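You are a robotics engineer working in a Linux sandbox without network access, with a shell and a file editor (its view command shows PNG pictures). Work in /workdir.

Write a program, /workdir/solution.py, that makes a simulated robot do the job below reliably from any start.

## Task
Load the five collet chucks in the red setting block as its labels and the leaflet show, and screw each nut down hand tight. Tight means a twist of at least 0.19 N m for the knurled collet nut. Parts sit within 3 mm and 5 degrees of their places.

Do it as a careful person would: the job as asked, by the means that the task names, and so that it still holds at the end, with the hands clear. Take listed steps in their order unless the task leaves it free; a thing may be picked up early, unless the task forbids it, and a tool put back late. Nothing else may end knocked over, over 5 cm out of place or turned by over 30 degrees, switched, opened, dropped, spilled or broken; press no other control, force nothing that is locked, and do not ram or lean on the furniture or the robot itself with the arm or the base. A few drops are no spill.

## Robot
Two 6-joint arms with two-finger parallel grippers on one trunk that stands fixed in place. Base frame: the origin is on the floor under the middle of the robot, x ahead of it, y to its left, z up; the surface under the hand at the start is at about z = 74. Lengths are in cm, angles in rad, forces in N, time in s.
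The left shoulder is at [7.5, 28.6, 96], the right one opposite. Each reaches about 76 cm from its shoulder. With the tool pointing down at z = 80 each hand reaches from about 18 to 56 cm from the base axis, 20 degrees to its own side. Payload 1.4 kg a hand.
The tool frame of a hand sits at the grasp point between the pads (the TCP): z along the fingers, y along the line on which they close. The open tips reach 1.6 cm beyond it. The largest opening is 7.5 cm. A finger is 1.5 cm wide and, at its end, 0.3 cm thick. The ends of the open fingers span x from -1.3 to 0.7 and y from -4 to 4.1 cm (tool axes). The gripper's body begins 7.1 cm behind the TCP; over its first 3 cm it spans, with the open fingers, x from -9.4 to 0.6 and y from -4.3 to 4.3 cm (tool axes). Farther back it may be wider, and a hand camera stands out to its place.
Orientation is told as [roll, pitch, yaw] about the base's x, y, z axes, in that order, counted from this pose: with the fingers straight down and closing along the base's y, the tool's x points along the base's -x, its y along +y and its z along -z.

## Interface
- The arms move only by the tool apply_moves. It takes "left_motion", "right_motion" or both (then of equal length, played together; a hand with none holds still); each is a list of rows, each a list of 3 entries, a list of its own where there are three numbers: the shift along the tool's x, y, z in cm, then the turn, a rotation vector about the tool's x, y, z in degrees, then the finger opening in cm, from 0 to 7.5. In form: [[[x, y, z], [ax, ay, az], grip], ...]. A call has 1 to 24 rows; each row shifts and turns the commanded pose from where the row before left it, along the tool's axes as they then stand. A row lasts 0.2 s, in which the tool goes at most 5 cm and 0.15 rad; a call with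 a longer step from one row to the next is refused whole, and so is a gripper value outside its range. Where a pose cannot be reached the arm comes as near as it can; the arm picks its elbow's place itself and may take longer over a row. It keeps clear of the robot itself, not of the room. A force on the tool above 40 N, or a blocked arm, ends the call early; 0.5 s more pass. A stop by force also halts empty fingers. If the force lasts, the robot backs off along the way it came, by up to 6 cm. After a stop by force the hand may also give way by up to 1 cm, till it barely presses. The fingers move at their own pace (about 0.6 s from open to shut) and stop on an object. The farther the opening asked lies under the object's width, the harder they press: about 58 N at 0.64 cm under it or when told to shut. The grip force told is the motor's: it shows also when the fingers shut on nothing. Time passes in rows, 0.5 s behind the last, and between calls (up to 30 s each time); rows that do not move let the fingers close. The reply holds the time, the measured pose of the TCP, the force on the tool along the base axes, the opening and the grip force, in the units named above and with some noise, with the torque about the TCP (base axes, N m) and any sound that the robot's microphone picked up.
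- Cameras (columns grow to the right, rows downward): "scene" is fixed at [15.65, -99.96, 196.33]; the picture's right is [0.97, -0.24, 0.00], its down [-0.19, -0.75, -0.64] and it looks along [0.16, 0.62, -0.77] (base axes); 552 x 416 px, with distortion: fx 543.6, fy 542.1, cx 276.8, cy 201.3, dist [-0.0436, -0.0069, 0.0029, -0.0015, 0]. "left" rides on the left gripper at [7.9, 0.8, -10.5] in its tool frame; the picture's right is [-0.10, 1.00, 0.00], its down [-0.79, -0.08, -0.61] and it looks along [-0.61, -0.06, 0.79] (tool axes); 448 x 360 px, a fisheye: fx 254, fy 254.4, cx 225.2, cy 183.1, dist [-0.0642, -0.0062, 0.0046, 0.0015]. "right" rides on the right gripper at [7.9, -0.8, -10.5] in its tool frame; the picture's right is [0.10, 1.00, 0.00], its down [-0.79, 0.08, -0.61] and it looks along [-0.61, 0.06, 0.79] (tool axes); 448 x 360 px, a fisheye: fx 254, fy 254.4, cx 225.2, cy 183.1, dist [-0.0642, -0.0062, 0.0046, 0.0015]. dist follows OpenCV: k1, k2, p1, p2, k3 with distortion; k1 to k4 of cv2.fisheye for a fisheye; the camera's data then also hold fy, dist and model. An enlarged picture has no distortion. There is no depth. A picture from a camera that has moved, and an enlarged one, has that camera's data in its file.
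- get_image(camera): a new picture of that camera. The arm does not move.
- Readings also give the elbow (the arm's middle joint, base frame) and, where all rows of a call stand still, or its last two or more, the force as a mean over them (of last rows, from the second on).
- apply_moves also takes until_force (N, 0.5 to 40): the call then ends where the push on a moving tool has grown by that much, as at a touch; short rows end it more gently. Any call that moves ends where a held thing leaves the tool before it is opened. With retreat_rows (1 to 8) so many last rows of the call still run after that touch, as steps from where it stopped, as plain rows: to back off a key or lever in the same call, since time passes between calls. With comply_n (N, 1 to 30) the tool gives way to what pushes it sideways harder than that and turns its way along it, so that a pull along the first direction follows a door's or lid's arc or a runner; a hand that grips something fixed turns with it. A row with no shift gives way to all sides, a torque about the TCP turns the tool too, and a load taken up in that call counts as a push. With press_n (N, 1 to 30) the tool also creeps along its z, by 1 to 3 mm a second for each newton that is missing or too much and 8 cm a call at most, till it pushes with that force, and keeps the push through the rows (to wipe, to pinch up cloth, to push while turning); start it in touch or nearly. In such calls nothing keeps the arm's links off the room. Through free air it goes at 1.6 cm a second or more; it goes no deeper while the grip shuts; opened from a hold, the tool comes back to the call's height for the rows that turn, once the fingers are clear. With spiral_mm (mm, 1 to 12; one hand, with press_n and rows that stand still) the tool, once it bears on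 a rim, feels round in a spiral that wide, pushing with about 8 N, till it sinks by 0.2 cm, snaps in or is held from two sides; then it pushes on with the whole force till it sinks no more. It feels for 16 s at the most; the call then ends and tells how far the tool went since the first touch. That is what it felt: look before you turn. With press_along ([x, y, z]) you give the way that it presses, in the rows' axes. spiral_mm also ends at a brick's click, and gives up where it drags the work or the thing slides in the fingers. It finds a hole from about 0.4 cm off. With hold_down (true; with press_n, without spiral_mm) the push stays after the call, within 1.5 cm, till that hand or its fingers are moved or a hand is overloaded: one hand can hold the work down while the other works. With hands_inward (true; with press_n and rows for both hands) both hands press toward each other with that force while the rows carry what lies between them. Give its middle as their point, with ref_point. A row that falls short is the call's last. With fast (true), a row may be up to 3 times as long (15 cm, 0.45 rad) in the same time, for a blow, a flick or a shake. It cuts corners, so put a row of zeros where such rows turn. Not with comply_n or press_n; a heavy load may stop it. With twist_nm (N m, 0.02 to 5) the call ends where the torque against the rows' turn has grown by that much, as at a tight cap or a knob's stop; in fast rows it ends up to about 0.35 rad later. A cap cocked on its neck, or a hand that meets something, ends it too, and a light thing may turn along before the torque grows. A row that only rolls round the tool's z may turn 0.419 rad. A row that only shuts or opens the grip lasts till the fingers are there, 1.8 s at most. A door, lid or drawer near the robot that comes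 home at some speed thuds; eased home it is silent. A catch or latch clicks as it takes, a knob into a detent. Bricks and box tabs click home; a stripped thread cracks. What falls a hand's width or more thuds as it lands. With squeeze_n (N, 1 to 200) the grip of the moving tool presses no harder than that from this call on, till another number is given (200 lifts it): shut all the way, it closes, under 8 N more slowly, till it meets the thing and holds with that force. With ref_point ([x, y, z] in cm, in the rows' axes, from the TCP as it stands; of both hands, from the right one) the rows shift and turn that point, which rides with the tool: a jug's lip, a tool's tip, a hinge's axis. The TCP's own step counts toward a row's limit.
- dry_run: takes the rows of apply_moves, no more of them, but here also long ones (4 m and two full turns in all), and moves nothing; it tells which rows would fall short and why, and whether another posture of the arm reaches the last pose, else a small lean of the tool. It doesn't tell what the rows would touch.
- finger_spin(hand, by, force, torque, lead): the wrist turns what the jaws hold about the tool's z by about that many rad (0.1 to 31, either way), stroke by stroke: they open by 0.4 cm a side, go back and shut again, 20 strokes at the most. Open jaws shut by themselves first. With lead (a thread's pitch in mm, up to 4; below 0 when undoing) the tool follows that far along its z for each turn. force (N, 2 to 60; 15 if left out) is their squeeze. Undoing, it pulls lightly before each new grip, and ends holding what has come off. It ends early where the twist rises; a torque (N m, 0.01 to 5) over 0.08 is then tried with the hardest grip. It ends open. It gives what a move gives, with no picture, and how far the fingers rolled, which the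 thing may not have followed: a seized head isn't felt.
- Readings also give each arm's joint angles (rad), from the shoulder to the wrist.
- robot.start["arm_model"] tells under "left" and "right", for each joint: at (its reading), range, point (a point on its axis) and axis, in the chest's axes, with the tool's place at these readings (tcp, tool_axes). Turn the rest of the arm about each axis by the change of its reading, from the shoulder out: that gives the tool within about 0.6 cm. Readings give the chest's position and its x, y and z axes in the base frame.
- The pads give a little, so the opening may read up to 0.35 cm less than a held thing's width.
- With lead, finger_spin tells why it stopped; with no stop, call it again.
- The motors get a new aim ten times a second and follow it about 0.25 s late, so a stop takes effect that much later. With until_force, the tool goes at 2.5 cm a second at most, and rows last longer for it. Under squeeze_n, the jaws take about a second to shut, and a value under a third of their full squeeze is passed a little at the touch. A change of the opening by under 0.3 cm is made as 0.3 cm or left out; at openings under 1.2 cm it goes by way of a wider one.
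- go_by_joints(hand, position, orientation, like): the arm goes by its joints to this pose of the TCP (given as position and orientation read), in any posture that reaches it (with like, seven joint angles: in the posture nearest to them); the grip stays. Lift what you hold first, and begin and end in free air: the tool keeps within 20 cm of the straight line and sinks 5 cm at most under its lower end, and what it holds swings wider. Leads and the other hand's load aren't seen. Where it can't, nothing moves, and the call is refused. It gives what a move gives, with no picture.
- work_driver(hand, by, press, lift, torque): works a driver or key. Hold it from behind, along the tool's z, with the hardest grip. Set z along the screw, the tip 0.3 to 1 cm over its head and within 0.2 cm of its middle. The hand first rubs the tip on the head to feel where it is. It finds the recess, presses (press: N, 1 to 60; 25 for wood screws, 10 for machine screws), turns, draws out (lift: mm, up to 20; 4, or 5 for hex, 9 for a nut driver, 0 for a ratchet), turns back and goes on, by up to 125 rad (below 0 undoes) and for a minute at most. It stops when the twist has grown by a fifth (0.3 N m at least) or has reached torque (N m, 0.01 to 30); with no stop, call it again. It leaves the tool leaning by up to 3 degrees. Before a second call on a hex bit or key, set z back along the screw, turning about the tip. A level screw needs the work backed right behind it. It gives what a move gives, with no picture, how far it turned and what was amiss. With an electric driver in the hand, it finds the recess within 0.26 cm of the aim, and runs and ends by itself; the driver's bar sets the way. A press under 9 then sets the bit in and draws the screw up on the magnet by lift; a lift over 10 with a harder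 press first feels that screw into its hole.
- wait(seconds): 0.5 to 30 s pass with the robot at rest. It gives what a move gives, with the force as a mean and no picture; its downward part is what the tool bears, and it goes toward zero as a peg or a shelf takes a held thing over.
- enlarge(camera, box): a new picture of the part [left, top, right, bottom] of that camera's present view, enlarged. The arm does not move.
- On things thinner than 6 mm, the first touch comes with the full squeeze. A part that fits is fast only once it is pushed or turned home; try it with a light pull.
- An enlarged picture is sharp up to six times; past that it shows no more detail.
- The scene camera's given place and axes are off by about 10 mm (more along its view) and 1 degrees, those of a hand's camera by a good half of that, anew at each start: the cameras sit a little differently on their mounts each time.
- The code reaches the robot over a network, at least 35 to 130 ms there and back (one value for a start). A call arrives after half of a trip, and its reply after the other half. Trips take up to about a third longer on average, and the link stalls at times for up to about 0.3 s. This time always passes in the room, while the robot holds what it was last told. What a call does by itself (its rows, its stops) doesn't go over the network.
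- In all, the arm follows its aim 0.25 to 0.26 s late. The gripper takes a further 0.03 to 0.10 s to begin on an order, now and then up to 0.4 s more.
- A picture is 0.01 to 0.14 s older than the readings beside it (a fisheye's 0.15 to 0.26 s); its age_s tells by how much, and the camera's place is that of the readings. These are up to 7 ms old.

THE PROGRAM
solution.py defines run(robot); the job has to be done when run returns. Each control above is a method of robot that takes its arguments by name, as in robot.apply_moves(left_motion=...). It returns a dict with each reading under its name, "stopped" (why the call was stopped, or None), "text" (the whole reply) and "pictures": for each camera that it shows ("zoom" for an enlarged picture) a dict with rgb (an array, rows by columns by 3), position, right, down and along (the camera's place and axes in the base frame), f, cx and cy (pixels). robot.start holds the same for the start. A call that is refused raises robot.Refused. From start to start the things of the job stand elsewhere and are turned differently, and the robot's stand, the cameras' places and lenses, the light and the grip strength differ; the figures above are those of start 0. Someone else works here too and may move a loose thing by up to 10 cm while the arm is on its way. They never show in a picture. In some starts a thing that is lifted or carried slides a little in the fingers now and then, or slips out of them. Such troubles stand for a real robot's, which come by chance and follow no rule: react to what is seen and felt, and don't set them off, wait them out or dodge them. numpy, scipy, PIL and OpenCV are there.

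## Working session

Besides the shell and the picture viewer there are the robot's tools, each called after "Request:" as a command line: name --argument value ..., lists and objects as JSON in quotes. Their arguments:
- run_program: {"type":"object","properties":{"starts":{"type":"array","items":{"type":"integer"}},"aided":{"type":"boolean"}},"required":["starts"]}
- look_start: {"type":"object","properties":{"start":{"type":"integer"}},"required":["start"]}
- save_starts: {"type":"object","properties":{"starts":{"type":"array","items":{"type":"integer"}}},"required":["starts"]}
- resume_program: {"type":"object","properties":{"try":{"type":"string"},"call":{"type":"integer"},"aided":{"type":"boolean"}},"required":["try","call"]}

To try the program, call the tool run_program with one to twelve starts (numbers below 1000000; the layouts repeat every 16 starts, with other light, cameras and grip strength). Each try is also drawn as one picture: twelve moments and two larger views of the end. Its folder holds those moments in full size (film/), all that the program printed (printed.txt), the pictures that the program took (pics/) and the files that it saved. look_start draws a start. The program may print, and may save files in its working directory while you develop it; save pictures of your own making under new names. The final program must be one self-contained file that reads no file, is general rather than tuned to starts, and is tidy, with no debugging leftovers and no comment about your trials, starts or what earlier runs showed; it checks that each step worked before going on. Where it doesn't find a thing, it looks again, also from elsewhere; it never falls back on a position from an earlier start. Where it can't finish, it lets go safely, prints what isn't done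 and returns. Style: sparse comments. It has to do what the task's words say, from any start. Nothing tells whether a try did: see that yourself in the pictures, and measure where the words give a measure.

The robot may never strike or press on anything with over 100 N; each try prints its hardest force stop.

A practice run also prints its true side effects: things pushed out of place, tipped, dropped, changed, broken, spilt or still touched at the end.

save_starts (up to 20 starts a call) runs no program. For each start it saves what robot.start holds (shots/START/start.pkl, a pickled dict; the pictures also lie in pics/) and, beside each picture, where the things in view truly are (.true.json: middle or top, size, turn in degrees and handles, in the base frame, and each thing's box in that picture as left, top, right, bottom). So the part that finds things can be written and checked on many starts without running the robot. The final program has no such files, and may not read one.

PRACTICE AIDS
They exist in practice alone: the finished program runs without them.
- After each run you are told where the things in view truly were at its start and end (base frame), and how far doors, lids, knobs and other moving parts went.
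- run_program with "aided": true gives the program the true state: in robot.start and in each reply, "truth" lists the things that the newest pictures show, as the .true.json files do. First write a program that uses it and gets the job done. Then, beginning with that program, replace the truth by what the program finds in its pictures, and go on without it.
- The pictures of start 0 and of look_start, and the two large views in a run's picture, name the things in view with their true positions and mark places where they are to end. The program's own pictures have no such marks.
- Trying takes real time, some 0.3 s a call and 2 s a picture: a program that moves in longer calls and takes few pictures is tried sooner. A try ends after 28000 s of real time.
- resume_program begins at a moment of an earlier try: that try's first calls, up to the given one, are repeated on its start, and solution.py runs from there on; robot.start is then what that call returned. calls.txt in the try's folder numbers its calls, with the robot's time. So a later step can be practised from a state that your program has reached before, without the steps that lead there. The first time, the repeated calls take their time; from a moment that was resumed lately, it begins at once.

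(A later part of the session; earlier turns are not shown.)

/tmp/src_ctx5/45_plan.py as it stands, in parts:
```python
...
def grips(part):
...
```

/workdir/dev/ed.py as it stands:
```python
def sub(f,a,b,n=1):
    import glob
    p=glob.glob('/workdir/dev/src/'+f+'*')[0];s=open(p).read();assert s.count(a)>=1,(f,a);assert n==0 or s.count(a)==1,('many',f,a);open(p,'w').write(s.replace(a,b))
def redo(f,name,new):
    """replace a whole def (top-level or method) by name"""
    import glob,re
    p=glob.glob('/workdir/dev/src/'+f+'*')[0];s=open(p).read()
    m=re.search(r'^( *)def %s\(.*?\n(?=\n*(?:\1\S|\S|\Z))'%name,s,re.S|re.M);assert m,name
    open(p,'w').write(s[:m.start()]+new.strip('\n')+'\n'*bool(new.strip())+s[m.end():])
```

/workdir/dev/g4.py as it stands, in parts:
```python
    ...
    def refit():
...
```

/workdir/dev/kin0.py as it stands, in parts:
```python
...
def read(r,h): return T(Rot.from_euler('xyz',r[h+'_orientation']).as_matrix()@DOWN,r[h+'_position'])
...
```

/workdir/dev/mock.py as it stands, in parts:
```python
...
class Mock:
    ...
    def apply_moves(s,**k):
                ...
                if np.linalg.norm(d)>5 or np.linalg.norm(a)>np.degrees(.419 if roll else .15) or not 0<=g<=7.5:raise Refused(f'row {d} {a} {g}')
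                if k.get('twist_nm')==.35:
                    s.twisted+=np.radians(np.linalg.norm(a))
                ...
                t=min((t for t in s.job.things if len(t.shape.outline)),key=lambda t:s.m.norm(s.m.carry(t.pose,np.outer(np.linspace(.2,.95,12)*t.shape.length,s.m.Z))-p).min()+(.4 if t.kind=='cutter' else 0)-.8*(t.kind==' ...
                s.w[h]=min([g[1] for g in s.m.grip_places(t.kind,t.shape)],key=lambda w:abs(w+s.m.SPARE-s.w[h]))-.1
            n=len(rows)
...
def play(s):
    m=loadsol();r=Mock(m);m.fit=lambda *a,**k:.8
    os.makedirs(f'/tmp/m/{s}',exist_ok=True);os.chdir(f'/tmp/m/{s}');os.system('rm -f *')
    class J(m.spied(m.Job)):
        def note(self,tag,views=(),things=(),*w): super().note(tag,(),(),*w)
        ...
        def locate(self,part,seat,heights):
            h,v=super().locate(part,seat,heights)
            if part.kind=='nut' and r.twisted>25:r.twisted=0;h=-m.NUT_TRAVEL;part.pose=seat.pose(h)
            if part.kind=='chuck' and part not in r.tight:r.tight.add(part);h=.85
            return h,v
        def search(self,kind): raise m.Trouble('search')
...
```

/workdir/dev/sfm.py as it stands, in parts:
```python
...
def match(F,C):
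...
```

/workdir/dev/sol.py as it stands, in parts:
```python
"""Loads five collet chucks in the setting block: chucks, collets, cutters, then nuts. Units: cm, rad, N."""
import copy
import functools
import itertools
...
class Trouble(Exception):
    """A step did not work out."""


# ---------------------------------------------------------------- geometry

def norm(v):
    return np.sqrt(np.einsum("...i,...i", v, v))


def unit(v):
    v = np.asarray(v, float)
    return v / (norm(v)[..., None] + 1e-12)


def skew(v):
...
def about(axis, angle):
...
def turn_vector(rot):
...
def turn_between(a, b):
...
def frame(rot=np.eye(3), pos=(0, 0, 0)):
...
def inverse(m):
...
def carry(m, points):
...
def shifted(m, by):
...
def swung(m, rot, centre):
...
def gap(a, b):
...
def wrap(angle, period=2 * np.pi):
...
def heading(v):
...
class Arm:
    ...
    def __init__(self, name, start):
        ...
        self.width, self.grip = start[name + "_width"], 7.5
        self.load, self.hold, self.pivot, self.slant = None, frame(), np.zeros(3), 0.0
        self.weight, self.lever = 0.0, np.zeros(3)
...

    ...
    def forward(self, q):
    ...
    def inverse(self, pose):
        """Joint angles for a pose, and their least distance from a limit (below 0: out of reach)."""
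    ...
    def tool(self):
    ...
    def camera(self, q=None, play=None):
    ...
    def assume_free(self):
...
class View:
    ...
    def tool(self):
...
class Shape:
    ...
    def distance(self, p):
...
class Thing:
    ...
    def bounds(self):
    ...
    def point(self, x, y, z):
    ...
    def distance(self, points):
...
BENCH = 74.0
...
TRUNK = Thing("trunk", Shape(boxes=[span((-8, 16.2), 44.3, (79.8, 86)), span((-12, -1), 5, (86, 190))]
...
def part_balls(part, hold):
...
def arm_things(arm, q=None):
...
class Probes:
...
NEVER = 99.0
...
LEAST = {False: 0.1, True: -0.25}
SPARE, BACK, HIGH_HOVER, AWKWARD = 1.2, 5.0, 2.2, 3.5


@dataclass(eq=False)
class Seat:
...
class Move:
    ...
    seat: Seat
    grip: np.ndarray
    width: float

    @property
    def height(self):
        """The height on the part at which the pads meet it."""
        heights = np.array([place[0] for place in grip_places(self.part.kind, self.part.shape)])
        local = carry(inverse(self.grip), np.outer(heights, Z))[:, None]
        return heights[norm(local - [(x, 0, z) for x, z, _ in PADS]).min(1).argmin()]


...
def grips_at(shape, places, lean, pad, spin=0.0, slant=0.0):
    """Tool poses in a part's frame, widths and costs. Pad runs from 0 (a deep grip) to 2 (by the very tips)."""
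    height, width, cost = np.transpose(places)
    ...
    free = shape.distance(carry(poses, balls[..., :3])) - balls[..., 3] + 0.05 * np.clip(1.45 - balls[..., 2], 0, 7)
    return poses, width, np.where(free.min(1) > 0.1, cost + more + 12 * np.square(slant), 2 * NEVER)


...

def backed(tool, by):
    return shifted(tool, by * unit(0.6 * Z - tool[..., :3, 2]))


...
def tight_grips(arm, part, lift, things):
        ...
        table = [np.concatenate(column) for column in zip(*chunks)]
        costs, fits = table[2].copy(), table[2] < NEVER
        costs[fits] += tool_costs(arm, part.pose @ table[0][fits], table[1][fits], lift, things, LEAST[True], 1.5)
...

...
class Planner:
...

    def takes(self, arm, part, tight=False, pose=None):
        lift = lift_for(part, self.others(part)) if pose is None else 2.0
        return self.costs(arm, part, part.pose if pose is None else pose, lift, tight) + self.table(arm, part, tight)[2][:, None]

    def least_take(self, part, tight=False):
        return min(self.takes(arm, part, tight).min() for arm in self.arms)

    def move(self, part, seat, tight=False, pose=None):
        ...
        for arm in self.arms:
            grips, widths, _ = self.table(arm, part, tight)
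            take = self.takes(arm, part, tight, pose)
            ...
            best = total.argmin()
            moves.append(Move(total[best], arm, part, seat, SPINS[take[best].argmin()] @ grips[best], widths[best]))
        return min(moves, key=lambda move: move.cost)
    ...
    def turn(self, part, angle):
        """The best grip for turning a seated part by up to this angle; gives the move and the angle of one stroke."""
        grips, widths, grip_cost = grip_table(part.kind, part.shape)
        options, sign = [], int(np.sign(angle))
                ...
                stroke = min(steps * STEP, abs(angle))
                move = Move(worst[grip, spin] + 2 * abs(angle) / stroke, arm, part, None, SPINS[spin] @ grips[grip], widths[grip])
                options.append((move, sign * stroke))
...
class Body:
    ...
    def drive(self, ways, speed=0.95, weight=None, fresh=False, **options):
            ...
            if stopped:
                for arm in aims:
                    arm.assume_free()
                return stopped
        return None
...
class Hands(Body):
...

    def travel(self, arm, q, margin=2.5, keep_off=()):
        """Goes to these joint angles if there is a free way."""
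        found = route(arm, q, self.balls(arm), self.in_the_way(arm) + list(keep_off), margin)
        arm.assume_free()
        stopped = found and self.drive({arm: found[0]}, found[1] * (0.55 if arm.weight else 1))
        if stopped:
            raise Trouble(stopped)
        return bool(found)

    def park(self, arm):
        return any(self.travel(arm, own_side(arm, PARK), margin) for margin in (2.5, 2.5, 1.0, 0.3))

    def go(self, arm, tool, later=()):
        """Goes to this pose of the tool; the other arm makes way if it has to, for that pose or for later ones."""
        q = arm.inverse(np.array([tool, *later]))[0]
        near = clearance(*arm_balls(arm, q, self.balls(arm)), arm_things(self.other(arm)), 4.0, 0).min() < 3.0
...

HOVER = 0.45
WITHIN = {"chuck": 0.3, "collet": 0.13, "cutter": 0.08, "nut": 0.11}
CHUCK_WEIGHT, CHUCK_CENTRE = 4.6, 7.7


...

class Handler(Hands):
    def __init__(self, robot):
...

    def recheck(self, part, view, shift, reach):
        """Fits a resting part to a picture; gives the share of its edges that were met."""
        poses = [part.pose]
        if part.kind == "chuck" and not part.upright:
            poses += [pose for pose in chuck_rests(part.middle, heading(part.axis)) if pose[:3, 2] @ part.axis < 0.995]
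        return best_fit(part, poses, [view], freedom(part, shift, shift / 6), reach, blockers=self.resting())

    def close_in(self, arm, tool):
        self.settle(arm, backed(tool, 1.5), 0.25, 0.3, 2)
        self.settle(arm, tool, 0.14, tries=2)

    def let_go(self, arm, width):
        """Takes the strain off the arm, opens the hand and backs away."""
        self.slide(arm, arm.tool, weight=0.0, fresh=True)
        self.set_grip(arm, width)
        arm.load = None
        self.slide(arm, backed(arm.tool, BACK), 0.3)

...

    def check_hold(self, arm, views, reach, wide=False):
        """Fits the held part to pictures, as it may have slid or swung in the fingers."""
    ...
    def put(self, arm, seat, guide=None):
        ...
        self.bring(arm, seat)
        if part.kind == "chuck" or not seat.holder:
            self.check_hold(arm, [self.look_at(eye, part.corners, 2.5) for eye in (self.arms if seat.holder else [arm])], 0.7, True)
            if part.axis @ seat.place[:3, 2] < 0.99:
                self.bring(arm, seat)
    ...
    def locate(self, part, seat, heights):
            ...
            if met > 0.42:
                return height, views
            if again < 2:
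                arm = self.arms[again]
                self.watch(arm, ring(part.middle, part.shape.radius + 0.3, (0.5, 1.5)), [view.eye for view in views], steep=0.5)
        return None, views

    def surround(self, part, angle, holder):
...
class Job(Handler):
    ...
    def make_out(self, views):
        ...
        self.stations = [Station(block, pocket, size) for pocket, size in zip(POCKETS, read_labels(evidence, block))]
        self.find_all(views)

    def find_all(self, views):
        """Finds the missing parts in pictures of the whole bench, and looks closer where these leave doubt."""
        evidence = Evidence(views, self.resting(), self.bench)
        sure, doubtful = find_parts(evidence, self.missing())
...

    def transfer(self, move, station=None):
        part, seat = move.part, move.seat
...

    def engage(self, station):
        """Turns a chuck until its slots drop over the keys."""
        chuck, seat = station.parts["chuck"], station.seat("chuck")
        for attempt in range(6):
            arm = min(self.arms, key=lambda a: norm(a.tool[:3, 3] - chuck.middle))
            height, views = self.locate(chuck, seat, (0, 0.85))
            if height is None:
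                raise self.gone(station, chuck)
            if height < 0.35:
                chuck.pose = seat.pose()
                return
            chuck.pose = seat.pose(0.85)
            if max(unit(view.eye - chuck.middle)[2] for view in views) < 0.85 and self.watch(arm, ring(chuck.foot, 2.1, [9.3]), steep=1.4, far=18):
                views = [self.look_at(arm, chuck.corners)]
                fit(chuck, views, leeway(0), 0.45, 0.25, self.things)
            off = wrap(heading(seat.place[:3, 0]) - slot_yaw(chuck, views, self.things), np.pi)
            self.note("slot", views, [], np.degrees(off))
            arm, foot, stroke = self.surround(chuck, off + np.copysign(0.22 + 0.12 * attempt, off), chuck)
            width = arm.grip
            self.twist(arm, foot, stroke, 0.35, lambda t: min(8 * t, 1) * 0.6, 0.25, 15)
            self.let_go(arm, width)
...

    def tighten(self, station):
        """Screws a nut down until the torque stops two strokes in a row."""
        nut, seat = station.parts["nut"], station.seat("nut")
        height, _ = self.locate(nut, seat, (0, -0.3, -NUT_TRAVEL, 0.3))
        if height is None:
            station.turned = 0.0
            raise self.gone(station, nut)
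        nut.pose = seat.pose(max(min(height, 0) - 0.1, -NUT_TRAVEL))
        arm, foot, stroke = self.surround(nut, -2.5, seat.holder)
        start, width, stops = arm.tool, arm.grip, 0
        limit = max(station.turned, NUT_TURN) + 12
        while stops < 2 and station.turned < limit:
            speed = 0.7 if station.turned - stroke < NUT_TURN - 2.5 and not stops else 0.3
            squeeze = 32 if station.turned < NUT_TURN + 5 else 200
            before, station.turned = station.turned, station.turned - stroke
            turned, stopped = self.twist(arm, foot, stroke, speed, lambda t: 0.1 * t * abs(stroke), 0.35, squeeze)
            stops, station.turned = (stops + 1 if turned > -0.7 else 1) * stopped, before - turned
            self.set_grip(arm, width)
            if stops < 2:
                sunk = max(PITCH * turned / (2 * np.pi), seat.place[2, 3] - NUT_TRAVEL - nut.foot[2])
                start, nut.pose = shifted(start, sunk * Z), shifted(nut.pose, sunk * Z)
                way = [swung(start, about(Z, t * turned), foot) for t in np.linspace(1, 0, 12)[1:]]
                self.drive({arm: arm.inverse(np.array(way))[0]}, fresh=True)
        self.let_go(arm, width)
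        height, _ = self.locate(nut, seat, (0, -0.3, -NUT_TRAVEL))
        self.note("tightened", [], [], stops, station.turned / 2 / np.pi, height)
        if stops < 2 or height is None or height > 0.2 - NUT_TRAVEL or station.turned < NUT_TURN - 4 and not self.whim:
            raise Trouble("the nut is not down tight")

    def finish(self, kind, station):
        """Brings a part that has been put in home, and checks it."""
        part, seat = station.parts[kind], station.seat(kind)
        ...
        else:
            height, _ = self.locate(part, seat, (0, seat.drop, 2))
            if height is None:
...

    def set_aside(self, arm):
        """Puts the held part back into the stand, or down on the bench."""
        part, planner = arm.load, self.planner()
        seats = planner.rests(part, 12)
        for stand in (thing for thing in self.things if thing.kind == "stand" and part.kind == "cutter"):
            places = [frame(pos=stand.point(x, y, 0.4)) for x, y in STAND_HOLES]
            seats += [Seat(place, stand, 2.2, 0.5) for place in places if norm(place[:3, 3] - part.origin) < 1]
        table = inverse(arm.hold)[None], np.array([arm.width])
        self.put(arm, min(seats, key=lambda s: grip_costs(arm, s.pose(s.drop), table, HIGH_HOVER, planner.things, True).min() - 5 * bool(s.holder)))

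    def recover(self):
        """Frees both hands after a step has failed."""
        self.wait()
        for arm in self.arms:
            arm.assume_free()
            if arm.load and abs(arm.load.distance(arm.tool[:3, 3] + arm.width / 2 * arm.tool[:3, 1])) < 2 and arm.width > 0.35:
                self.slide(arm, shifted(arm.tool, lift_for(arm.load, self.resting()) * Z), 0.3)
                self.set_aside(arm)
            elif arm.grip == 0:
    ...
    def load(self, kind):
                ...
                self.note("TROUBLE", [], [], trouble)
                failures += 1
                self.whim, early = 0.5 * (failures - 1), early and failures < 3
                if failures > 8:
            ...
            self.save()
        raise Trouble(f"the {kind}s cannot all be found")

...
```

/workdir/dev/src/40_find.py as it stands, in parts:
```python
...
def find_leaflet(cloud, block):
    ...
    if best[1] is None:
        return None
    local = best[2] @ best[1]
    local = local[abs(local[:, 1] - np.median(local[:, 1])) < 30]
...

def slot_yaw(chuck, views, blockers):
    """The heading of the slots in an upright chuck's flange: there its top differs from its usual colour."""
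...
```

View /tmp/a.png

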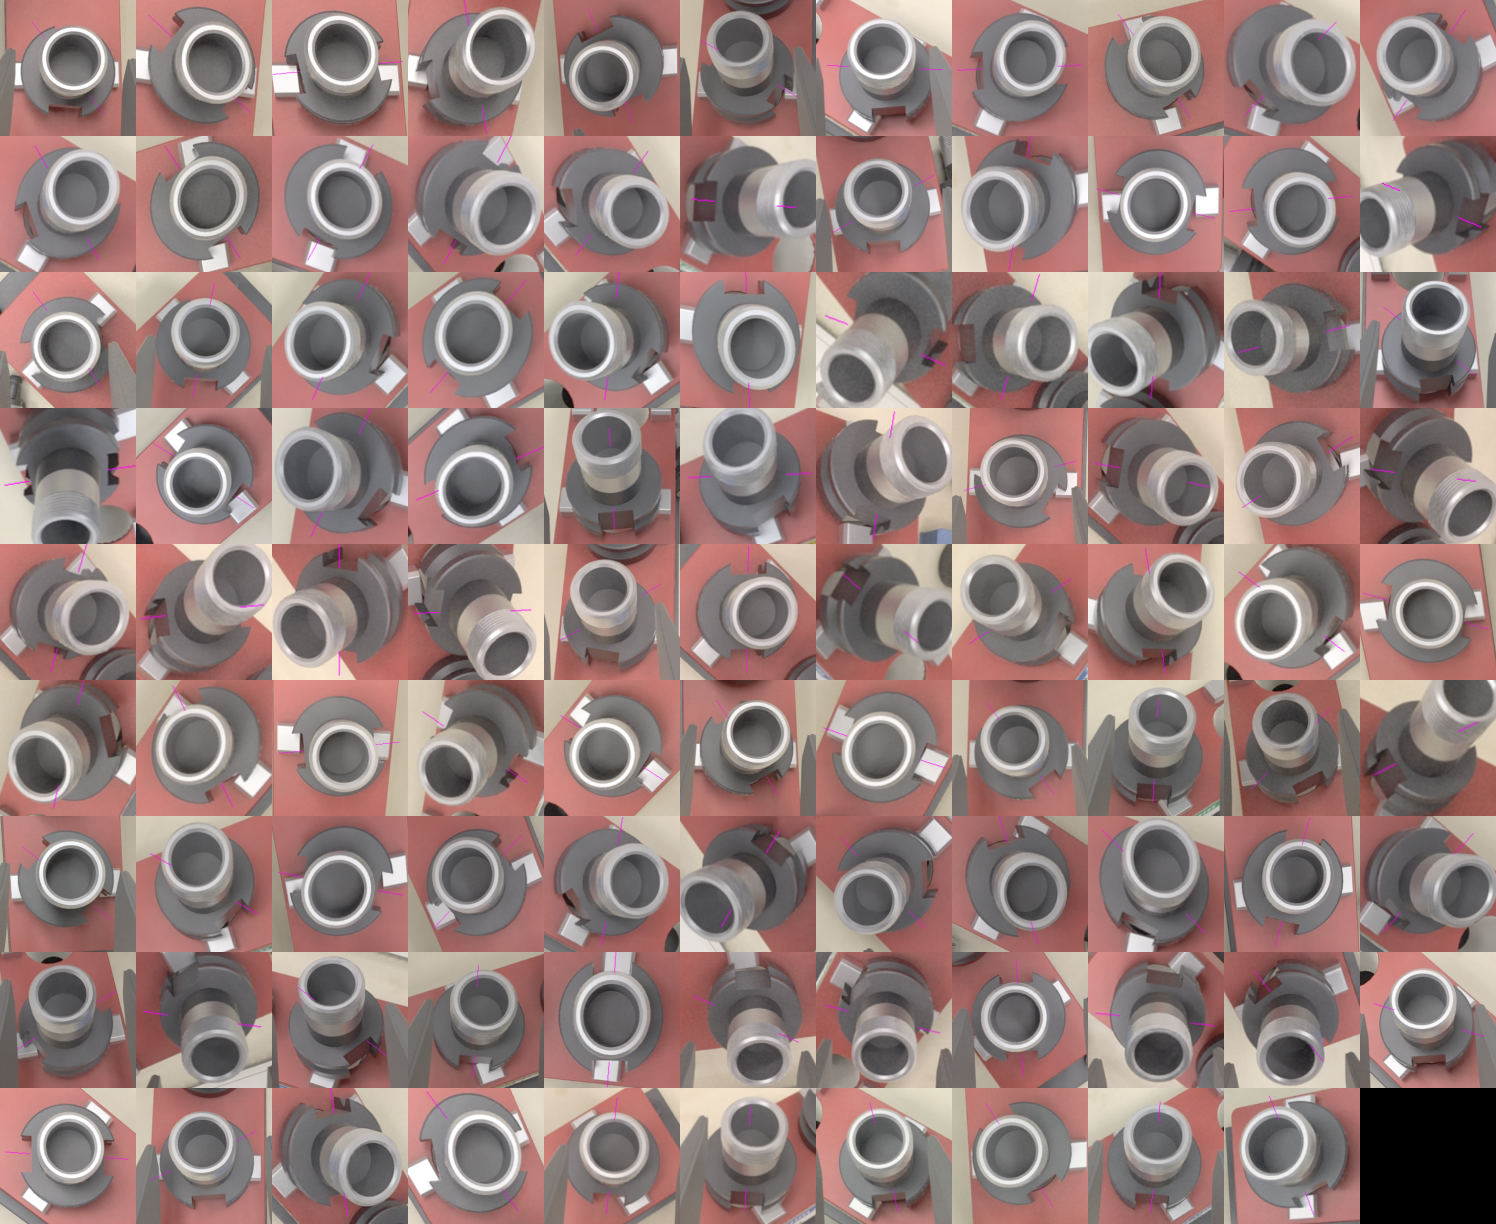

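```bash
cd /workdir/dev; cat > e2.py <<'E'
from ed import *
redo('40','slot_yaw','')
# ---- planner
sub('45','''    grip: np.ndarray
    width: float

    @property
    def height(self):
        """The height on the part at which the pads meet it."""
        heights = np.array([place[0] for place in grip_places(self.part.kind, self.part.shape)])
        local = carry(inverse(self.grip), np.outer(heights, Z))[:, None]
        return heights[norm(local - [(x, 0, z) for x, z, _ in PADS]).min(1).argmin()]
''','''    grip: np.ndarray
    width: float
    height: float
''')
sub('45','''SPARE, BACK, HIGH_HOVER, AWKWARD = 1.2, 5.0, 2.2, 3.5
''','''SPARE, BACK, HIGH_HOVER, AWKWARD = 1.2, 5.0, 2.2, 3.5
CHUCK_WEIGHT, CHUCK_CENTRE = 4.6, 7.7
''')
sub('70','''CHUCK_WEIGHT, CHUCK_CENTRE = 4.6, 7.7
''','')
sub('45','"""Tool poses in a part\'s frame, widths and costs. Pad','"""Tool poses in a part\'s frame, widths, costs and heights. Pad')
sub('45','12 * np.square(slant), 2 * NEVER)','12 * np.square(slant), 2 * NEVER), height')
sub('45','''def backed(tool''','''def swing_costs(kind, pose, heights):
    """A lying chuck may swing in fingers that do not hold it near its centre."""
    return 1.4 * (kind == "chuck" and pose[2, 2] < 0.5) * (abs(heights - CHUCK_CENTRE) > 1)


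def backed(tool''')
sub('45','costs, fits = table[2].copy(), table[2] < NEVER','costs, fits = table[2] + swing_costs(part.kind, part.pose, table[3]), table[2] < NEVER')
redo('45','takes','''
    def takes(self, arm, part, tight=False, pose=None):
        pose, lift = (part.pose, lift_for(part, self.others(part))) if pose is None else (pose, 2.0)
        _, _, costs, heights = self.table(arm, part, tight)
        return self.costs(arm, part, pose, lift, tight) + (costs + swing_costs(part.kind, pose, heights))[:, None]
''')
sub('45','grips, widths, _ = self.table(arm, part, tight)','grips, widths, _, heights = self.table(arm, part, tight)')
sub('45','@ grips[best], widths[best]))','@ grips[best], widths[best], heights[best]))')
sub('45','grips, widths, grip_cost = grip_table','grips, widths, grip_cost, heights = grip_table')
sub('45','@ grips[grip], widths[grip])','@ grips[grip], widths[grip], heights[grip])')
# ---- body
sub('50','''                for arm in aims:
                    arm.assume_free()''','''                for arm in aims:
                    arm.weight = max(arm.weight, 0.0)
                    arm.assume_free()''')
redo('65','travel','''
    def travel(self, arm, q, margin=2.5, keep_off=()):
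        """Goes to these joint angles if there is a free way; with a heavy load it pauses at the top of the way."""
        found = route(arm, q, self.balls(arm), self.in_the_way(arm) + list(keep_off), margin)
        if found is None:
            return False
        arm.assume_free()
        way, speeds = found
        top = arm.forward(way)[:, 2, 3].argmax() + 1 if arm.weight else 0
        for leg in (slice(top), slice(top, None)):
            stopped = len(way[leg]) and self.drive({arm: way[leg]}, speeds[leg] * (0.55 if arm.weight else 1))
            if stopped:
                raise Trouble(stopped)
        return True
''')
E
python3 e2.py; tail -5 src/40_find.py; grep -n "origin" src/*.py
```

```text
        thing.rating = fit(thing, best_views(thing, views, things, 8), leeway((0.3, 0.3, 0), 0, 0.01), 0.6, blockers=things)




src/22_shape.py:87:    origin: np.ndarray = None
src/70_handle.py:90:        arm.load, arm.hold, arm.pivot, part.origin = part, shifted(hold, -centre[1] * Y), centre * [1, 0, 1], part.foot.copy()
src/80_job.py:233:            seats += [Seat(place, stand, 2.2, 0.5) for place in places if norm(place[:3, 3] - part.origin) < 1]
```

```bash
cd /workdir/dev; grep -h "^\[.*closed" ../runs/020*/log.txt | python3 -c "
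import sys,re,numpy as np
g=np.array([[float(x) for x in re.findall(r'\[(.*?)\]',l)[1].split()] for l in sys.stdin])
print(len(g),np.sort(np.linalg.norm(g[:,:3],axis=1))[-15:].round(2),np.sort(g[:,2])[:8])"
cat > e3.py <<'E'
from ed import *
sub('22','    origin: np.ndarray = None','    origin: object = None')
sub('10','self.load, self.hold, self.pivot, self.slant = None, frame(), np.zeros(3), 0.0','self.load, self.hold, self.first_hold, self.pivot, self.slant = None, frame(), frame(), np.zeros(3), 0.0')
sub('70','''class Handler(Hands):''','''def refit(part, likely, others, views, free, reach, enough, **options):
    """Fits a part from its likely poses; if too few edges are met, other poses get their chance."""
    met = best_fit(part, likely, views, free, reach, **options)
    if met < enough:
        first, better = part.pose, best_fit(part, others, views, free, 0.7, **options)
        part.pose, met = (part.pose, better) if better > met + 0.04 else (first, met)
    return met


class MixUp(Trouble):
    """A part is not of the size that it was taken for."""

    def __init__(self, part):
        super().__init__(f"the {part.kind} is of another size")
        self.kind = part.kind


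class Handler(Hands):''')
redo('70','recheck','''
    def recheck(self, part, view, shift, reach):
        """Fits a resting part to a picture; gives the share of its edges that were met."""
        poses = [part.pose]
        if part.kind == "chuck" and not part.upright:
            poses += [pose for pose in chuck_rests(part.middle, heading(part.axis)) if pose[:3, 2] @ part.axis < 0.995]
        around = [shifted(part.pose, by) for radius in (0.5, 1.2) for by in ring(0, radius, [0])]
        return refit(part, poses, around, [view], freedom(part, shift, shift / 6), reach, 0.6, blockers=self.resting() + [TRUNK])
''')
redo('70','close_in','''
    def close_in(self, arm, tool):
        """Lines the open fingers up short of a part, then brings them round it."""
        self.settle(arm, backed(tool, 3.2), 0.2, 0.3)
        self.settle(arm, backed(tool, 1.2), 0.3, 0.2, 2)
        self.settle(arm, tool, 0.14, 0.1, 2)
        if norm(gap(tool, arm.tool)[:3]) > 0.65:
            self.slide(arm, backed(arm.tool, BACK), 0.3, fresh=True)
            raise Trouble("the fingers do not get round the part")
''')
redo('70','pick','''
    def verify(self, move, view, lift):
        """Makes sure from close by that a part is where and what it was taken for."""
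        part, before, blockers = move.part, move.part.at(move.part.pose), self.resting(move.part) + [TRUNK]
        if len(Probes(part, view, part.middle, blockers, 220).uv) < 30:
            return
        met = self.recheck(part, view, 0.25, 0.7)
        self.note("pregrasp", [view], [part], met, part.foot - before.foot)
        if met < 0.45 or norm(part.middle - before.middle) > 1.8:
            self.lose(part)
            raise Trouble(f"the {part.kind} is not where it was")
        if part.kind == "collet" and not ring_agrees(part, view, blockers):
            raise MixUp(part)
        tools, widths = (part.pose @ move.grip)[None], np.array([move.width])
        if norm(part.foot - before.foot) > 0.6 and tool_costs(move.arm, tools, widths, lift, blockers, -0.5) >= NEVER:
            raise Trouble(f"the {part.kind} needs another grip")

    def grasp(self, move):
        """Shuts the fingers on a part and works out how it sits in them."""
        arm, part, square = move.arm, move.part, min(move.width, 2 * move.part.shape.radius)
        self.set_grip(arm, 0, squeeze_n=200)
        self.note("closed", [], [], arm.width, move.width, gap(part.pose @ move.grip, arm.tool))
        if not square - 0.5 < arm.width < move.width + 0.25:
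            self.let_go(arm, max(move.width, arm.width) + SPARE)
            self.lose(part)
            raise Trouble(f"the {part.kind} is not between the fingers")
        if part.kind == "cutter" and abs(arm.width + PAD_GIVE - square) > 0.085 and self.whim < 1:
            self.let_go(arm, move.width + SPARE)
            raise MixUp(part)
        hold, arm.slant = inverse(arm.tool) @ part.pose, abs(move.grip[2, 1])
        centre = carry(hold, [move.height * Z])[0]
        askew = np.clip((arm.width + 0.1 - square) / (move.width - square), 0, 1) if move.width > square + 0.05 else 0
        hold = swung(hold, turn_between(hold[:3, 2], unit(hold[:3, 2] * [1, askew, 1])), centre)
        arm.hold = arm.first_hold = shifted(hold, -centre[1] * Y)
        arm.load, arm.pivot, arm.lever = part, centre * [1, 0, 1], carry(arm.hold, [CHUCK_CENTRE * Z])[0]

    def pick(self, move):
        arm, part = move.arm, move.part
        lift = lift_for(part, self.resting(part))
        self.verify(move, self.near(move, [shifted(part.pose @ move.grip, lift * Z)]), lift)
        holder = next((t for t in self.things if t.kind in ("rack", "stand") and t.distance(part.point(0, 0, 1)) < 0), None)
        if holder:
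            part.origin = Seat(part.pose, holder, holder.bounds[1][2] - part.foot[2], 0.5)
        elif lift <= 2:
            part.origin = Seat(part.pose)
        self.close_in(arm, part.pose @ move.grip)
        self.grasp(move)
        if part.kind == "chuck":
            self.slide(arm, shifted(arm.tool, 0.2 * Z), weight=CHUCK_WEIGHT)
        self.slide(arm, shifted(arm.tool, lift * Z), 0.3)
''')
sub('70','HOVER = 0.45\n','HOVER, PAD_GIVE = 0.45, 0.135\n')
redo('70','check_hold','''
    def check_hold(self, arm, views, reach, enough=0.55):
        """Fits the held part to pictures, as it may have slid or swung in the fingers."""
        part, start, axes, pivot = arm.load, arm.load.pose, arm.tool[:3, :3], carry(arm.tool, [arm.pivot])[0]
        free = leeway((0.25, 0.1, 0.25), (0.012 + arm.slant / 2, 0.05), 0.012, axes)
        swings = (0, -0.15, 0.15, -0.3, 0.3) + (-0.45, 0.45, -0.65, 0.65) * (part.kind == "chuck")
        others = [shifted(swung(start, about(axes[:, 1], swing), pivot), -slid * Z) for swing in swings for slid in (0, 0.8, 1.6)]
        met = refit(part, [start], others, views, free, reach, enough, blockers=self.things, centre=pivot)
        self.note("hold", views, [part], met, part.foot - start[:3, 3], np.degrees(gap(start, part.pose)[3:]))
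        part.pose = part.pose if met > 0.3 else start
        arm.hold = inverse(arm.tool) @ part.pose
        arm.lever = carry(arm.hold, [CHUCK_CENTRE * Z])[0]
''')
redo('70','bring','''
    def way_in(self, arm, seat):
        """The cost of putting the held part in a seat, the tool's pose there and the height from which it comes down."""
        hold = arm.first_hold if arm.load.kind == "chuck" and not seat.holder else arm.hold
        table, things, lift = (inverse(hold)[None], np.array([arm.width])), self.resting() + [TRUNK], seat.mouth - seat.drop + HIGH_HOVER
        costs = grip_costs(arm, seat.pose(seat.drop), table, lift, things, True)[0]
        if costs.min() >= NEVER:
            costs = 5 + grip_costs(arm, seat.pose(seat.drop + 0.4), table, lift - 1.4, things, True)[0]
        low = seat.pose(seat.drop) @ SPINS[costs.argmin()] @ inverse(hold)
        return costs.min(), low, lift + max(BENCH - (low @ arm.hold)[2, 3], 0)

    def bring(self, arm, seat):
        """Carries the held part to above a seat; the other hand's camera comes to watch."""
        part, (cost, low, lift) = arm.load, self.way_in(arm, seat)
        if cost >= NEVER:
            raise Trouble(f"the {part.kind} cannot be put there in this grip")
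        later = [low, backed(low, BACK)]
        self.go(arm, shifted(low, lift * Z), later)
        if seat.holder:
            spots = ring(seat.pose(seat.mouth)[:3, 3], part.shape.radius * (part.kind != "chuck") + 0.3, (0.2, 1.4))
            keep_off = [thing for tool in later for thing in arm_things(arm, arm.inverse(tool)[0])]
            self.watch(self.other(arm), spots, [arm.camera()[:3, 3]], keep_off, steep=0.45)
''')
sub('70','''        if part.kind == "chuck" or not seat.holder:
            self.check_hold(arm, [self.look_at(eye, part.corners, 2.5) for eye in (self.arms if seat.holder else [arm])], 0.7, True)
''','''        if part.kind == "chuck" and not seat.holder:
            # The bench swings a drooping chuck back to how it was taken.
            arm.hold, part.pose = arm.first_hold, arm.tool @ arm.first_hold
        elif part.kind == "chuck" or not seat.holder:
            self.check_hold(arm, [self.look_at(eye, part.corners, 2.5) for eye in (self.arms if seat.holder else [arm])], 0.7, 0.65)
''')
sub('70','                return height, views\n','                return height\n')
sub('70','        return None, views\n','        return None\n')
redo('70','twist','''
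    def twist(self, arm, foot, angle, speed, sink=0.0):
        """One stroke about an upright axis; gives how far it went and whether the torque stopped it."""
        start = arm.tool
        way = [shifted(swung(start, about(Z, t * angle), foot), -t * sink * Z) for t in np.linspace(0, 1, 15)[1:]]
        stopped = self.drive({arm: arm.inverse(np.array(way))[0]}, speed, twist_nm=TWIST)
        turned = wrap(turn_vector(arm.tool[:3, :3] @ start[:3, :3].T)[2] - angle / 2) + angle / 2
        self.note("twist", [], [], arm.width, np.degrees(angle), np.degrees(turned), arm.tool[2, 3] - start[2, 3], *self.feel(arm), stopped)
        if stopped and "torque" not in stopped:
            raise Trouble(stopped)
        return turned, bool(stopped)
''')
sub('70','HOVER, PAD_GIVE = 0.45, 0.135\n','HOVER, PAD_GIVE, TWIST = 0.45, 0.135, 0.35\n')

# ---- job
redo('80','transfer','''
    def deliver(self, arm, seat, station=None):
        part = arm.load
        self.put(arm, seat, station.parts["cutter"] if station and part.kind == "nut" else None)
        if station:
            station.parts[part.kind] = part
        elif self.recheck(part, self.look_at(arm, part.corners, 2.0), 0.4, 1.0) < 0.5:
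            self.lose(part)

    def transfer(self, move, station=None):
        self.note("MOVE", [], [], move.part, move.arm, move.cost, "to", station and station.size, move.seat.place[:3, 3], move.grip[2, 3], np.degrees(np.arccos(-move.grip[2, 2])))
        self.pick(move)
        self.deliver(move.arm, move.seat, station)
''')
redo('80','engage','''
    def engage(self, station):
        """Presses on a chuck and turns it until its slots drop over the keys."""
        chuck, seat = station.parts["chuck"], station.seat("chuck")
        for _ in range(7):
            height = self.locate(chuck, seat, (0, seat.drop))
            if height is None:
                raise self.gone(station, chuck)
            chuck.pose = seat.pose(seat.drop * (height > 0.35))
            if height <= 0.35:
                return
            arm, foot, stroke = self.surround(chuck, -2.9, chuck)
            width, arm.lever = arm.grip, carry(inverse(arm.tool), [foot])[0]
            self.set_grip(arm, 0, squeeze_n=40)
            self.slide(arm, arm.tool, weight=-8.0)
            if self.twist(arm, foot, stroke, 0.3)[1]:
                self.slide(arm, swung(arm.tool, about(Z, 0.04), foot))
            self.let_go(arm, width)
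        raise Trouble("the chuck does not drop over the keys")
''')
redo('80','tighten','''
    def tighten(self, station):
        """Screws a nut down, slowly towards the end, until the torque stops two strokes in a row."""
        nut, seat = station.parts["nut"], station.seat("nut")
        height = self.locate(nut, seat, (0, -0.3, -NUT_TRAVEL, 0.3))
        if height is None:
            station.turned = 0.0
            raise self.gone(station, nut)
        nut.pose = seat.pose(max(min(height, 0) - 0.1, -NUT_TRAVEL))
        arm, foot, longest = self.surround(nut, -2.05, seat.holder)
        start, width, stops = arm.tool, arm.grip, 0
        limit = max(station.turned, NUT_TURN) + 12
        while stops < 2 and station.turned < limit:
            loose = 0 if stops else NUT_TURN - 2.5 - station.turned
            stroke, speed = max(longest, -max(loose, 0.88)), 0.7 if loose > 0.88 else 0.3
            self.set_grip(arm, 0, squeeze_n=32 if station.turned < NUT_TURN + 5 else 200)
            before, station.turned = station.turned, station.turned - stroke
            turned, stopped = self.twist(arm, foot, stroke, speed, -0.1 * stroke)
            stops, station.turned = (stops + 1 if turned > -0.7 else 1) * stopped, before - turned
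            self.set_grip(arm, width)
            if stops < 2:
                sunk = max(PITCH * turned / (2 * np.pi), seat.place[2, 3] - NUT_TRAVEL - nut.foot[2])
                start, nut.pose = shifted(start, sunk * Z), shifted(nut.pose, sunk * Z)
                way = [swung(start, about(Z, t * turned), foot) for t in np.linspace(1, 0, 12)[1:]]
                self.drive({arm: arm.inverse(np.array(way))[0]}, fresh=True)
        self.let_go(arm, width)
        height, full = self.locate(nut, seat, (0, -0.3, -NUT_TRAVEL)), station.turned > NUT_TURN - 4
        self.note("tightened", [], [], stops, station.turned / 2 / np.pi, height)
        if stops < 2 or height is None or height > (-0.25 if full else -0.42) or not (full or self.whim):
            raise Trouble("the nut is not down tight")
''')
sub('80','height, _ = self.locate(part, seat, (0, seat.drop, 2))','height = self.locate(part, seat, (0, seat.drop, 2))')
redo('80','set_aside','''
    def set_aside(self, arm):
        """Puts the held part where its grip allows: a chuck in any free pocket, else back in its holder or on the bench."""
        part = arm.load
        options = [(0, seat, None) for seat in self.planner().rests(part, 30)]
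        options += [(-5 if part.origin.holder else 3, part.origin, None)] if part.origin else []
        if part.kind == "chuck" and not self.whim:
            options += [(-9, station.seat("chuck"), station) for station in self.stations if "chuck" not in station.parts]
        if not options:
            raise Trouble(f"there is no room for the {part.kind}")
        _, seat, station = min(options, key=lambda o: o[0] + self.way_in(arm, o[1])[0] + 3 * self.whim * RNG.random())
        self.note("ASIDE", [], [], part, station and station.size, seat.place[:3, 3], self.way_in(arm, seat)[0])
        self.deliver(arm, seat, station)
''')
sub('80','''                self.slide(arm, shifted(arm.tool, lift_for(arm.load, self.resting()) * Z), 0.3)
''','''                balls = part_balls(arm.load, arm.load.pose)
                if clearance(balls[:, :3], balls[:, 3], self.resting(), 1.0) < 0.5:
                    with contextlib.suppress(Trouble):
                        self.slide(arm, shifted(arm.tool, lift_for(arm.load, self.resting()) * Z), 0.3)
''')
sub('00','import copy\n','import contextlib\nimport copy\n')
sub('80','''        self.find_all(views)

    def deliver''','''        self.find_all(views)
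        if not self.loose(kind):
            raise NotFound(f"a {kind} is not to be found")

    def deliver''')
sub('80','''                failures += 1
''','''                for part in self.loose(trouble.kind) if isinstance(trouble, MixUp) else ():
                    self.lose(part)
                failures += 3 if isinstance(trouble, NotFound) else 1
''')
sub('80','''        raise Trouble(f"the {kind}s cannot all be found")''','''        raise Trouble(f"the {kind}s cannot all be put in")''')
sub('70','''class MixUp(Trouble):
    """A part is not of the size that it was taken for."""

    def __init__(self, part):
        super().__init__(f"the {part.kind} is of another size")
        self.kind = part.kind


''','')
sub('00','''    """A step did not work out."""
''','''    """A step did not work out."""


class NotFound(Trouble):
    """A search of the whole bench was in vain."""


class MixUp(Trouble):
    """A part is not of the size that it was taken for."""

    def __init__(self, part):
        super().__init__(f"the {part.kind} is of another size")
        self.kind = part.kind
''')
E
python3 e3.py; python3 - <<'E'
p='/workdir/dev/src/40_find.py';s=open(p).read().rstrip('\n')+'\n\n\n';open(p,'w').write(s)
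p='/workdir/dev/mock.py';s=open(p).read()
s=s.replace("h,v=super().locate","h=super().locate").replace("return h,v","return h")
s=s.replace("if k.get('twist_nm')==.35:","if k.get('twist_nm')==.35 and any('nut' in t.parts for t in s.job.stations):").replace("key=lambda w:abs(w+s.m.SPARE-s.w[h]))-.1","key=lambda w:abs(w+s.m.SPARE-s.w[h]))-.135").replace("m.fit=lambda *a,**k:.8","m.fit=lambda *a,**k:.8;m.ring_agrees=lambda *a:True")
open(p,'w').write(s)
E
cat build.py par.sh; python3 build.py; time timeout 570 ./par.sh mock.py
```

```text
238 [0.38 0.39 0.4  0.41 0.41 0.43 0.48 0.5  0.5  0.57 0.58 0.61 0.68 0.75
 0.87] [-0.68 -0.27 -0.18 -0.14 -0.13 -0.13 -0.13 -0.13]
"""build.py [extras]: dev build (notes kept).  build.py final: the tidy file."""
import glob,sys,re
def text(extra=()):
    return ''.join(open(f).read().strip('\n')+'\n\n\n' for f in sorted(glob.glob('/workdir/dev/src/*.py'))+list(extra))
def final():
    s=text().replace('    def note(self, *what):\n        pass\n\n','')
    return ''.join(l for l in s.splitlines(True) if not re.match(r'\s*self\.(note|save)\(',l))
if __name__=='__main__':
    open('/workdir/dev/sol.py','w').write(text(['/workdir/dev/harness.py']))
    if sys.argv[1:]==['live']:
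        s=text(['/workdir/dev/harness.py']);compile(s,'live','exec');open('/workdir/dev/live.py','w').write(s);sys.argv.pop()
    s=final() if sys.argv[1:]==['final'] else text(['/workdir/dev/'+f for f in ['harness.py','x_run.py']+sys.argv[1:]])
    compile(s,'solution','exec');open('/workdir/solution.py','w').write(s.rstrip()+'\n')
#!/bin/bash
# par.sh script.py : runs on layouts 16..31 in two processes
timeout 550 python3 $1 16 17 18 19 20 21 22 23 > /tmp/p1.txt 2>&1 &
timeout 550 python3 $1 24 25 26 27 28 29 30 31 > /tmp/p2.txt 2>&1; wait; cat /tmp/p1.txt /tmp/p2.txt
All five chucks are loaded and tight.
16 sim 1856 calls 995 pics 193 cpu 26 moves 21 trouble 0 set()
All five chucks are loaded and tight.
17 sim 1941 calls 1050 pics 199 cpu 26 moves 24 trouble 0 set()
All five chucks are loaded and tight.
18 sim 1953 calls 1075 pics 195 cpu 23 moves 22 trouble 0 set()
All five chucks are loaded and tight.
19 sim 1949 calls 1042 pics 196 cpu 24 moves 23 trouble 1 {' no hand can take the chuck'}
All five chucks are loaded and tight.
20 sim 1972 calls 1087 pics 196 cpu 24 moves 23 trouble 0 set()
All five chucks are loaded and tight.
21 sim 1960 calls 1081 pics 197 cpu 23 moves 23 trouble 0 set()
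All five chucks are loaded and tight.
22 sim 1971 calls 1080 pics 198 cpu 25 moves 23 trouble 0 set()
All five chucks are loaded and tight.
23 sim 1965 calls 1076 pics 196 cpu 23 moves 23 trouble 0 set()
Stopped: search
Not done: nut for 9 mm
24 sim 1783 calls 1008 pics 184 cpu 24 moves 22 trouble 9 {' search'}
All five chucks are loaded and tight.
25 sim 1980 calls 1090 pics 200 cpu 30 moves 24 trouble 0 set()
All five chucks are loaded and tight.
26 sim 1940 calls 1017 pics 199 cpu 38 moves 24 trouble 0 set()
All five chucks are loaded and tight.
27 sim 1900 calls 1004 pics 204 cpu 29 moves 25 trouble 0 set()
All five chucks are loaded and tight.
28 sim 2014 calls 1118 pics 195 cpu 20 moves 22 trouble 0 set()
All five chucks are loaded and tight.
29 sim 1810 calls 957 pics 193 cpu 25 moves 21 trouble 0 set()
All five chucks are loaded and tight.
30 sim 1856 calls 1020 pics 190 cpu 21 moves 20 trouble 0 set()
All five chucks are loaded and tight.
31 sim 1943 calls 1061 pics 192 cpu 23 moves 21 trouble 0 set()
real	3m31.999s
user	6m28.239s
sys	0m17.125s
```

```bash
cd /workdir/dev; python3 - <<'E'
import glob,re,numpy as np
for d in sorted(glob.glob('/workdir/runs/020*')):
    mv=None
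    for l in open(d+'/log.txt'):
        if 'MOVE' in l: mv=l
        if re.match(r'\[.*\] closed',l):
            g=np.array([float(x) for x in re.findall(r'\[(.*?)\]',l)[1].split()])
            if np.linalg.norm(g[:3])>0.45: print(d[-2:],mv.split('MOVE')[1].strip(),l.strip())
E
grep -h "MOVE chuck" /tmp/m/*/log.txt | awk '{g=$(NF-1); k=(g>9.5?"neck":g>7?"flange":"taper"); c[k]++} END{for(k in c) print k,c[k]}'; grep -B3 -A3 TROUBLE /tmp/m/19/log.txt | cut -c1-160; sed -n '/^def match_views\|^def calibrate/,$p' src/30_calib.py | head -5; df -h /workdir | tail -1
```

```text
34 chuck@[58.  28.6 76.1] left 1.77 to None [41.66 52.55 76.3 ] 10.32 110.00 [266 t447 r795 c45] closed 2.59 2.72 [0.29 0.01 0.38 0.   0.01 0.01]
36 collet12@[ 59.5 -52.   75.8] right 0.77 to 12 [ 56.89 -12.4   85.  ] 3.29 30.00 [497 t822 r1471 c69] closed 1.81 1.95 [ 0.38 -0.03  0.42  0.    0.   -0.01]
37 chuck@[37.8  5.5 76.1] right 1.23 to 9 [55.7   0.28 74.75] 10.35 90.00 [106 t188 r389 c37] closed 2.58 2.72 [ 0.18 -0.13  0.54  0.01  0.   -0.  ]
37 chuck@[49.7  8.6 76.1] left 1.86 to 10 [55.73 -6.12 74.75] 10.90 70.00 [235 t420 r760 c46] closed 0.00 2.72 [ 0.43  0.34 -0.68 -0.02  0.01 -0.01]
37 chuck@[62.9 33.  76.1] left 1.55 to None [38.04 13.96 76.3 ] 10.32 110.00 [294 t519 r933 c52] closed 2.58 2.72 [ 0.16  0.21  0.43  0.    0.01 -0.  ]
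38 nut@[ 63.4 -16.2  75.1] right 5.29 to None [ 46.66 -12.88  74.  ] 2.73 24.01 [44 t79 r217 c32] closed 3.47 3.71 [ 0.46 -0.13  0.38  0.    0.01 -0.  ]
42 collet9@[57.   6.7 75.8] left 2.70 to None [36.5  13.47 74.  ] 3.68 20.00 [44 t76 r207 c27] closed 1.80 1.95 [ 0.44  0.22  0.56 -0.    0.01  0.  ]
44 collet9@[41.7 -5.  75.9] left 0.77 to 9 [56.3   4.62 85.  ] 3.29 30.00 [404 t661 r1266 c59] closed 1.83 1.95 [ 0.22  0.25  0.37 -0.01  0.    0.01]
45 cutter10@[ 48.3 -27.1  78.4] right 0.27 to 10 [50.4 -6.6 85. ] 5.60 30.00 [484 t687 r1344 c71] closed 0.87 1.00 [-0.02  0.22  0.64 -0.01 -0.01 -0.  ]
flange 76
neck 28
taper 3
[193 t330 r7 c6] surround right 2.64 -144.00 0.80 [0. 0. 0.]
[201 t352 r7 c7] twist 2.58 -144.00 -143.38 -0.13 [0 0 0] [0 0 0] None
[206 t356 r7 c7] locate 0.80 0.80 [0. 0. 0.] [0. 0. 1.]
[206 t356 r7 c7] TROUBLE no hand can take the chuck
[206 t356 r7 c7] MOVE chuck@[27.  31.3 76. ] right 9.11 to None [38.97  9.63 76.3 ] 5.89 76.27
[209 t365 r7 c7] pregrasp 0.80 [0. 0. 0.]
[213 t372 r8 c7] closed 2.71 2.85 [-0.  0.  0. -0. -0.  0.]
def calibrate(views, arms):
    """Learns the errors of both arms from overlapping pictures; gives the tracks, the fingertips and a cloud of points."""
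    masks, tips = {}, {}
    for arm in arms:
        own = [v for v in views if v.arm is arm]
/dev/vda        252G  9.3G   72G  12% /
```

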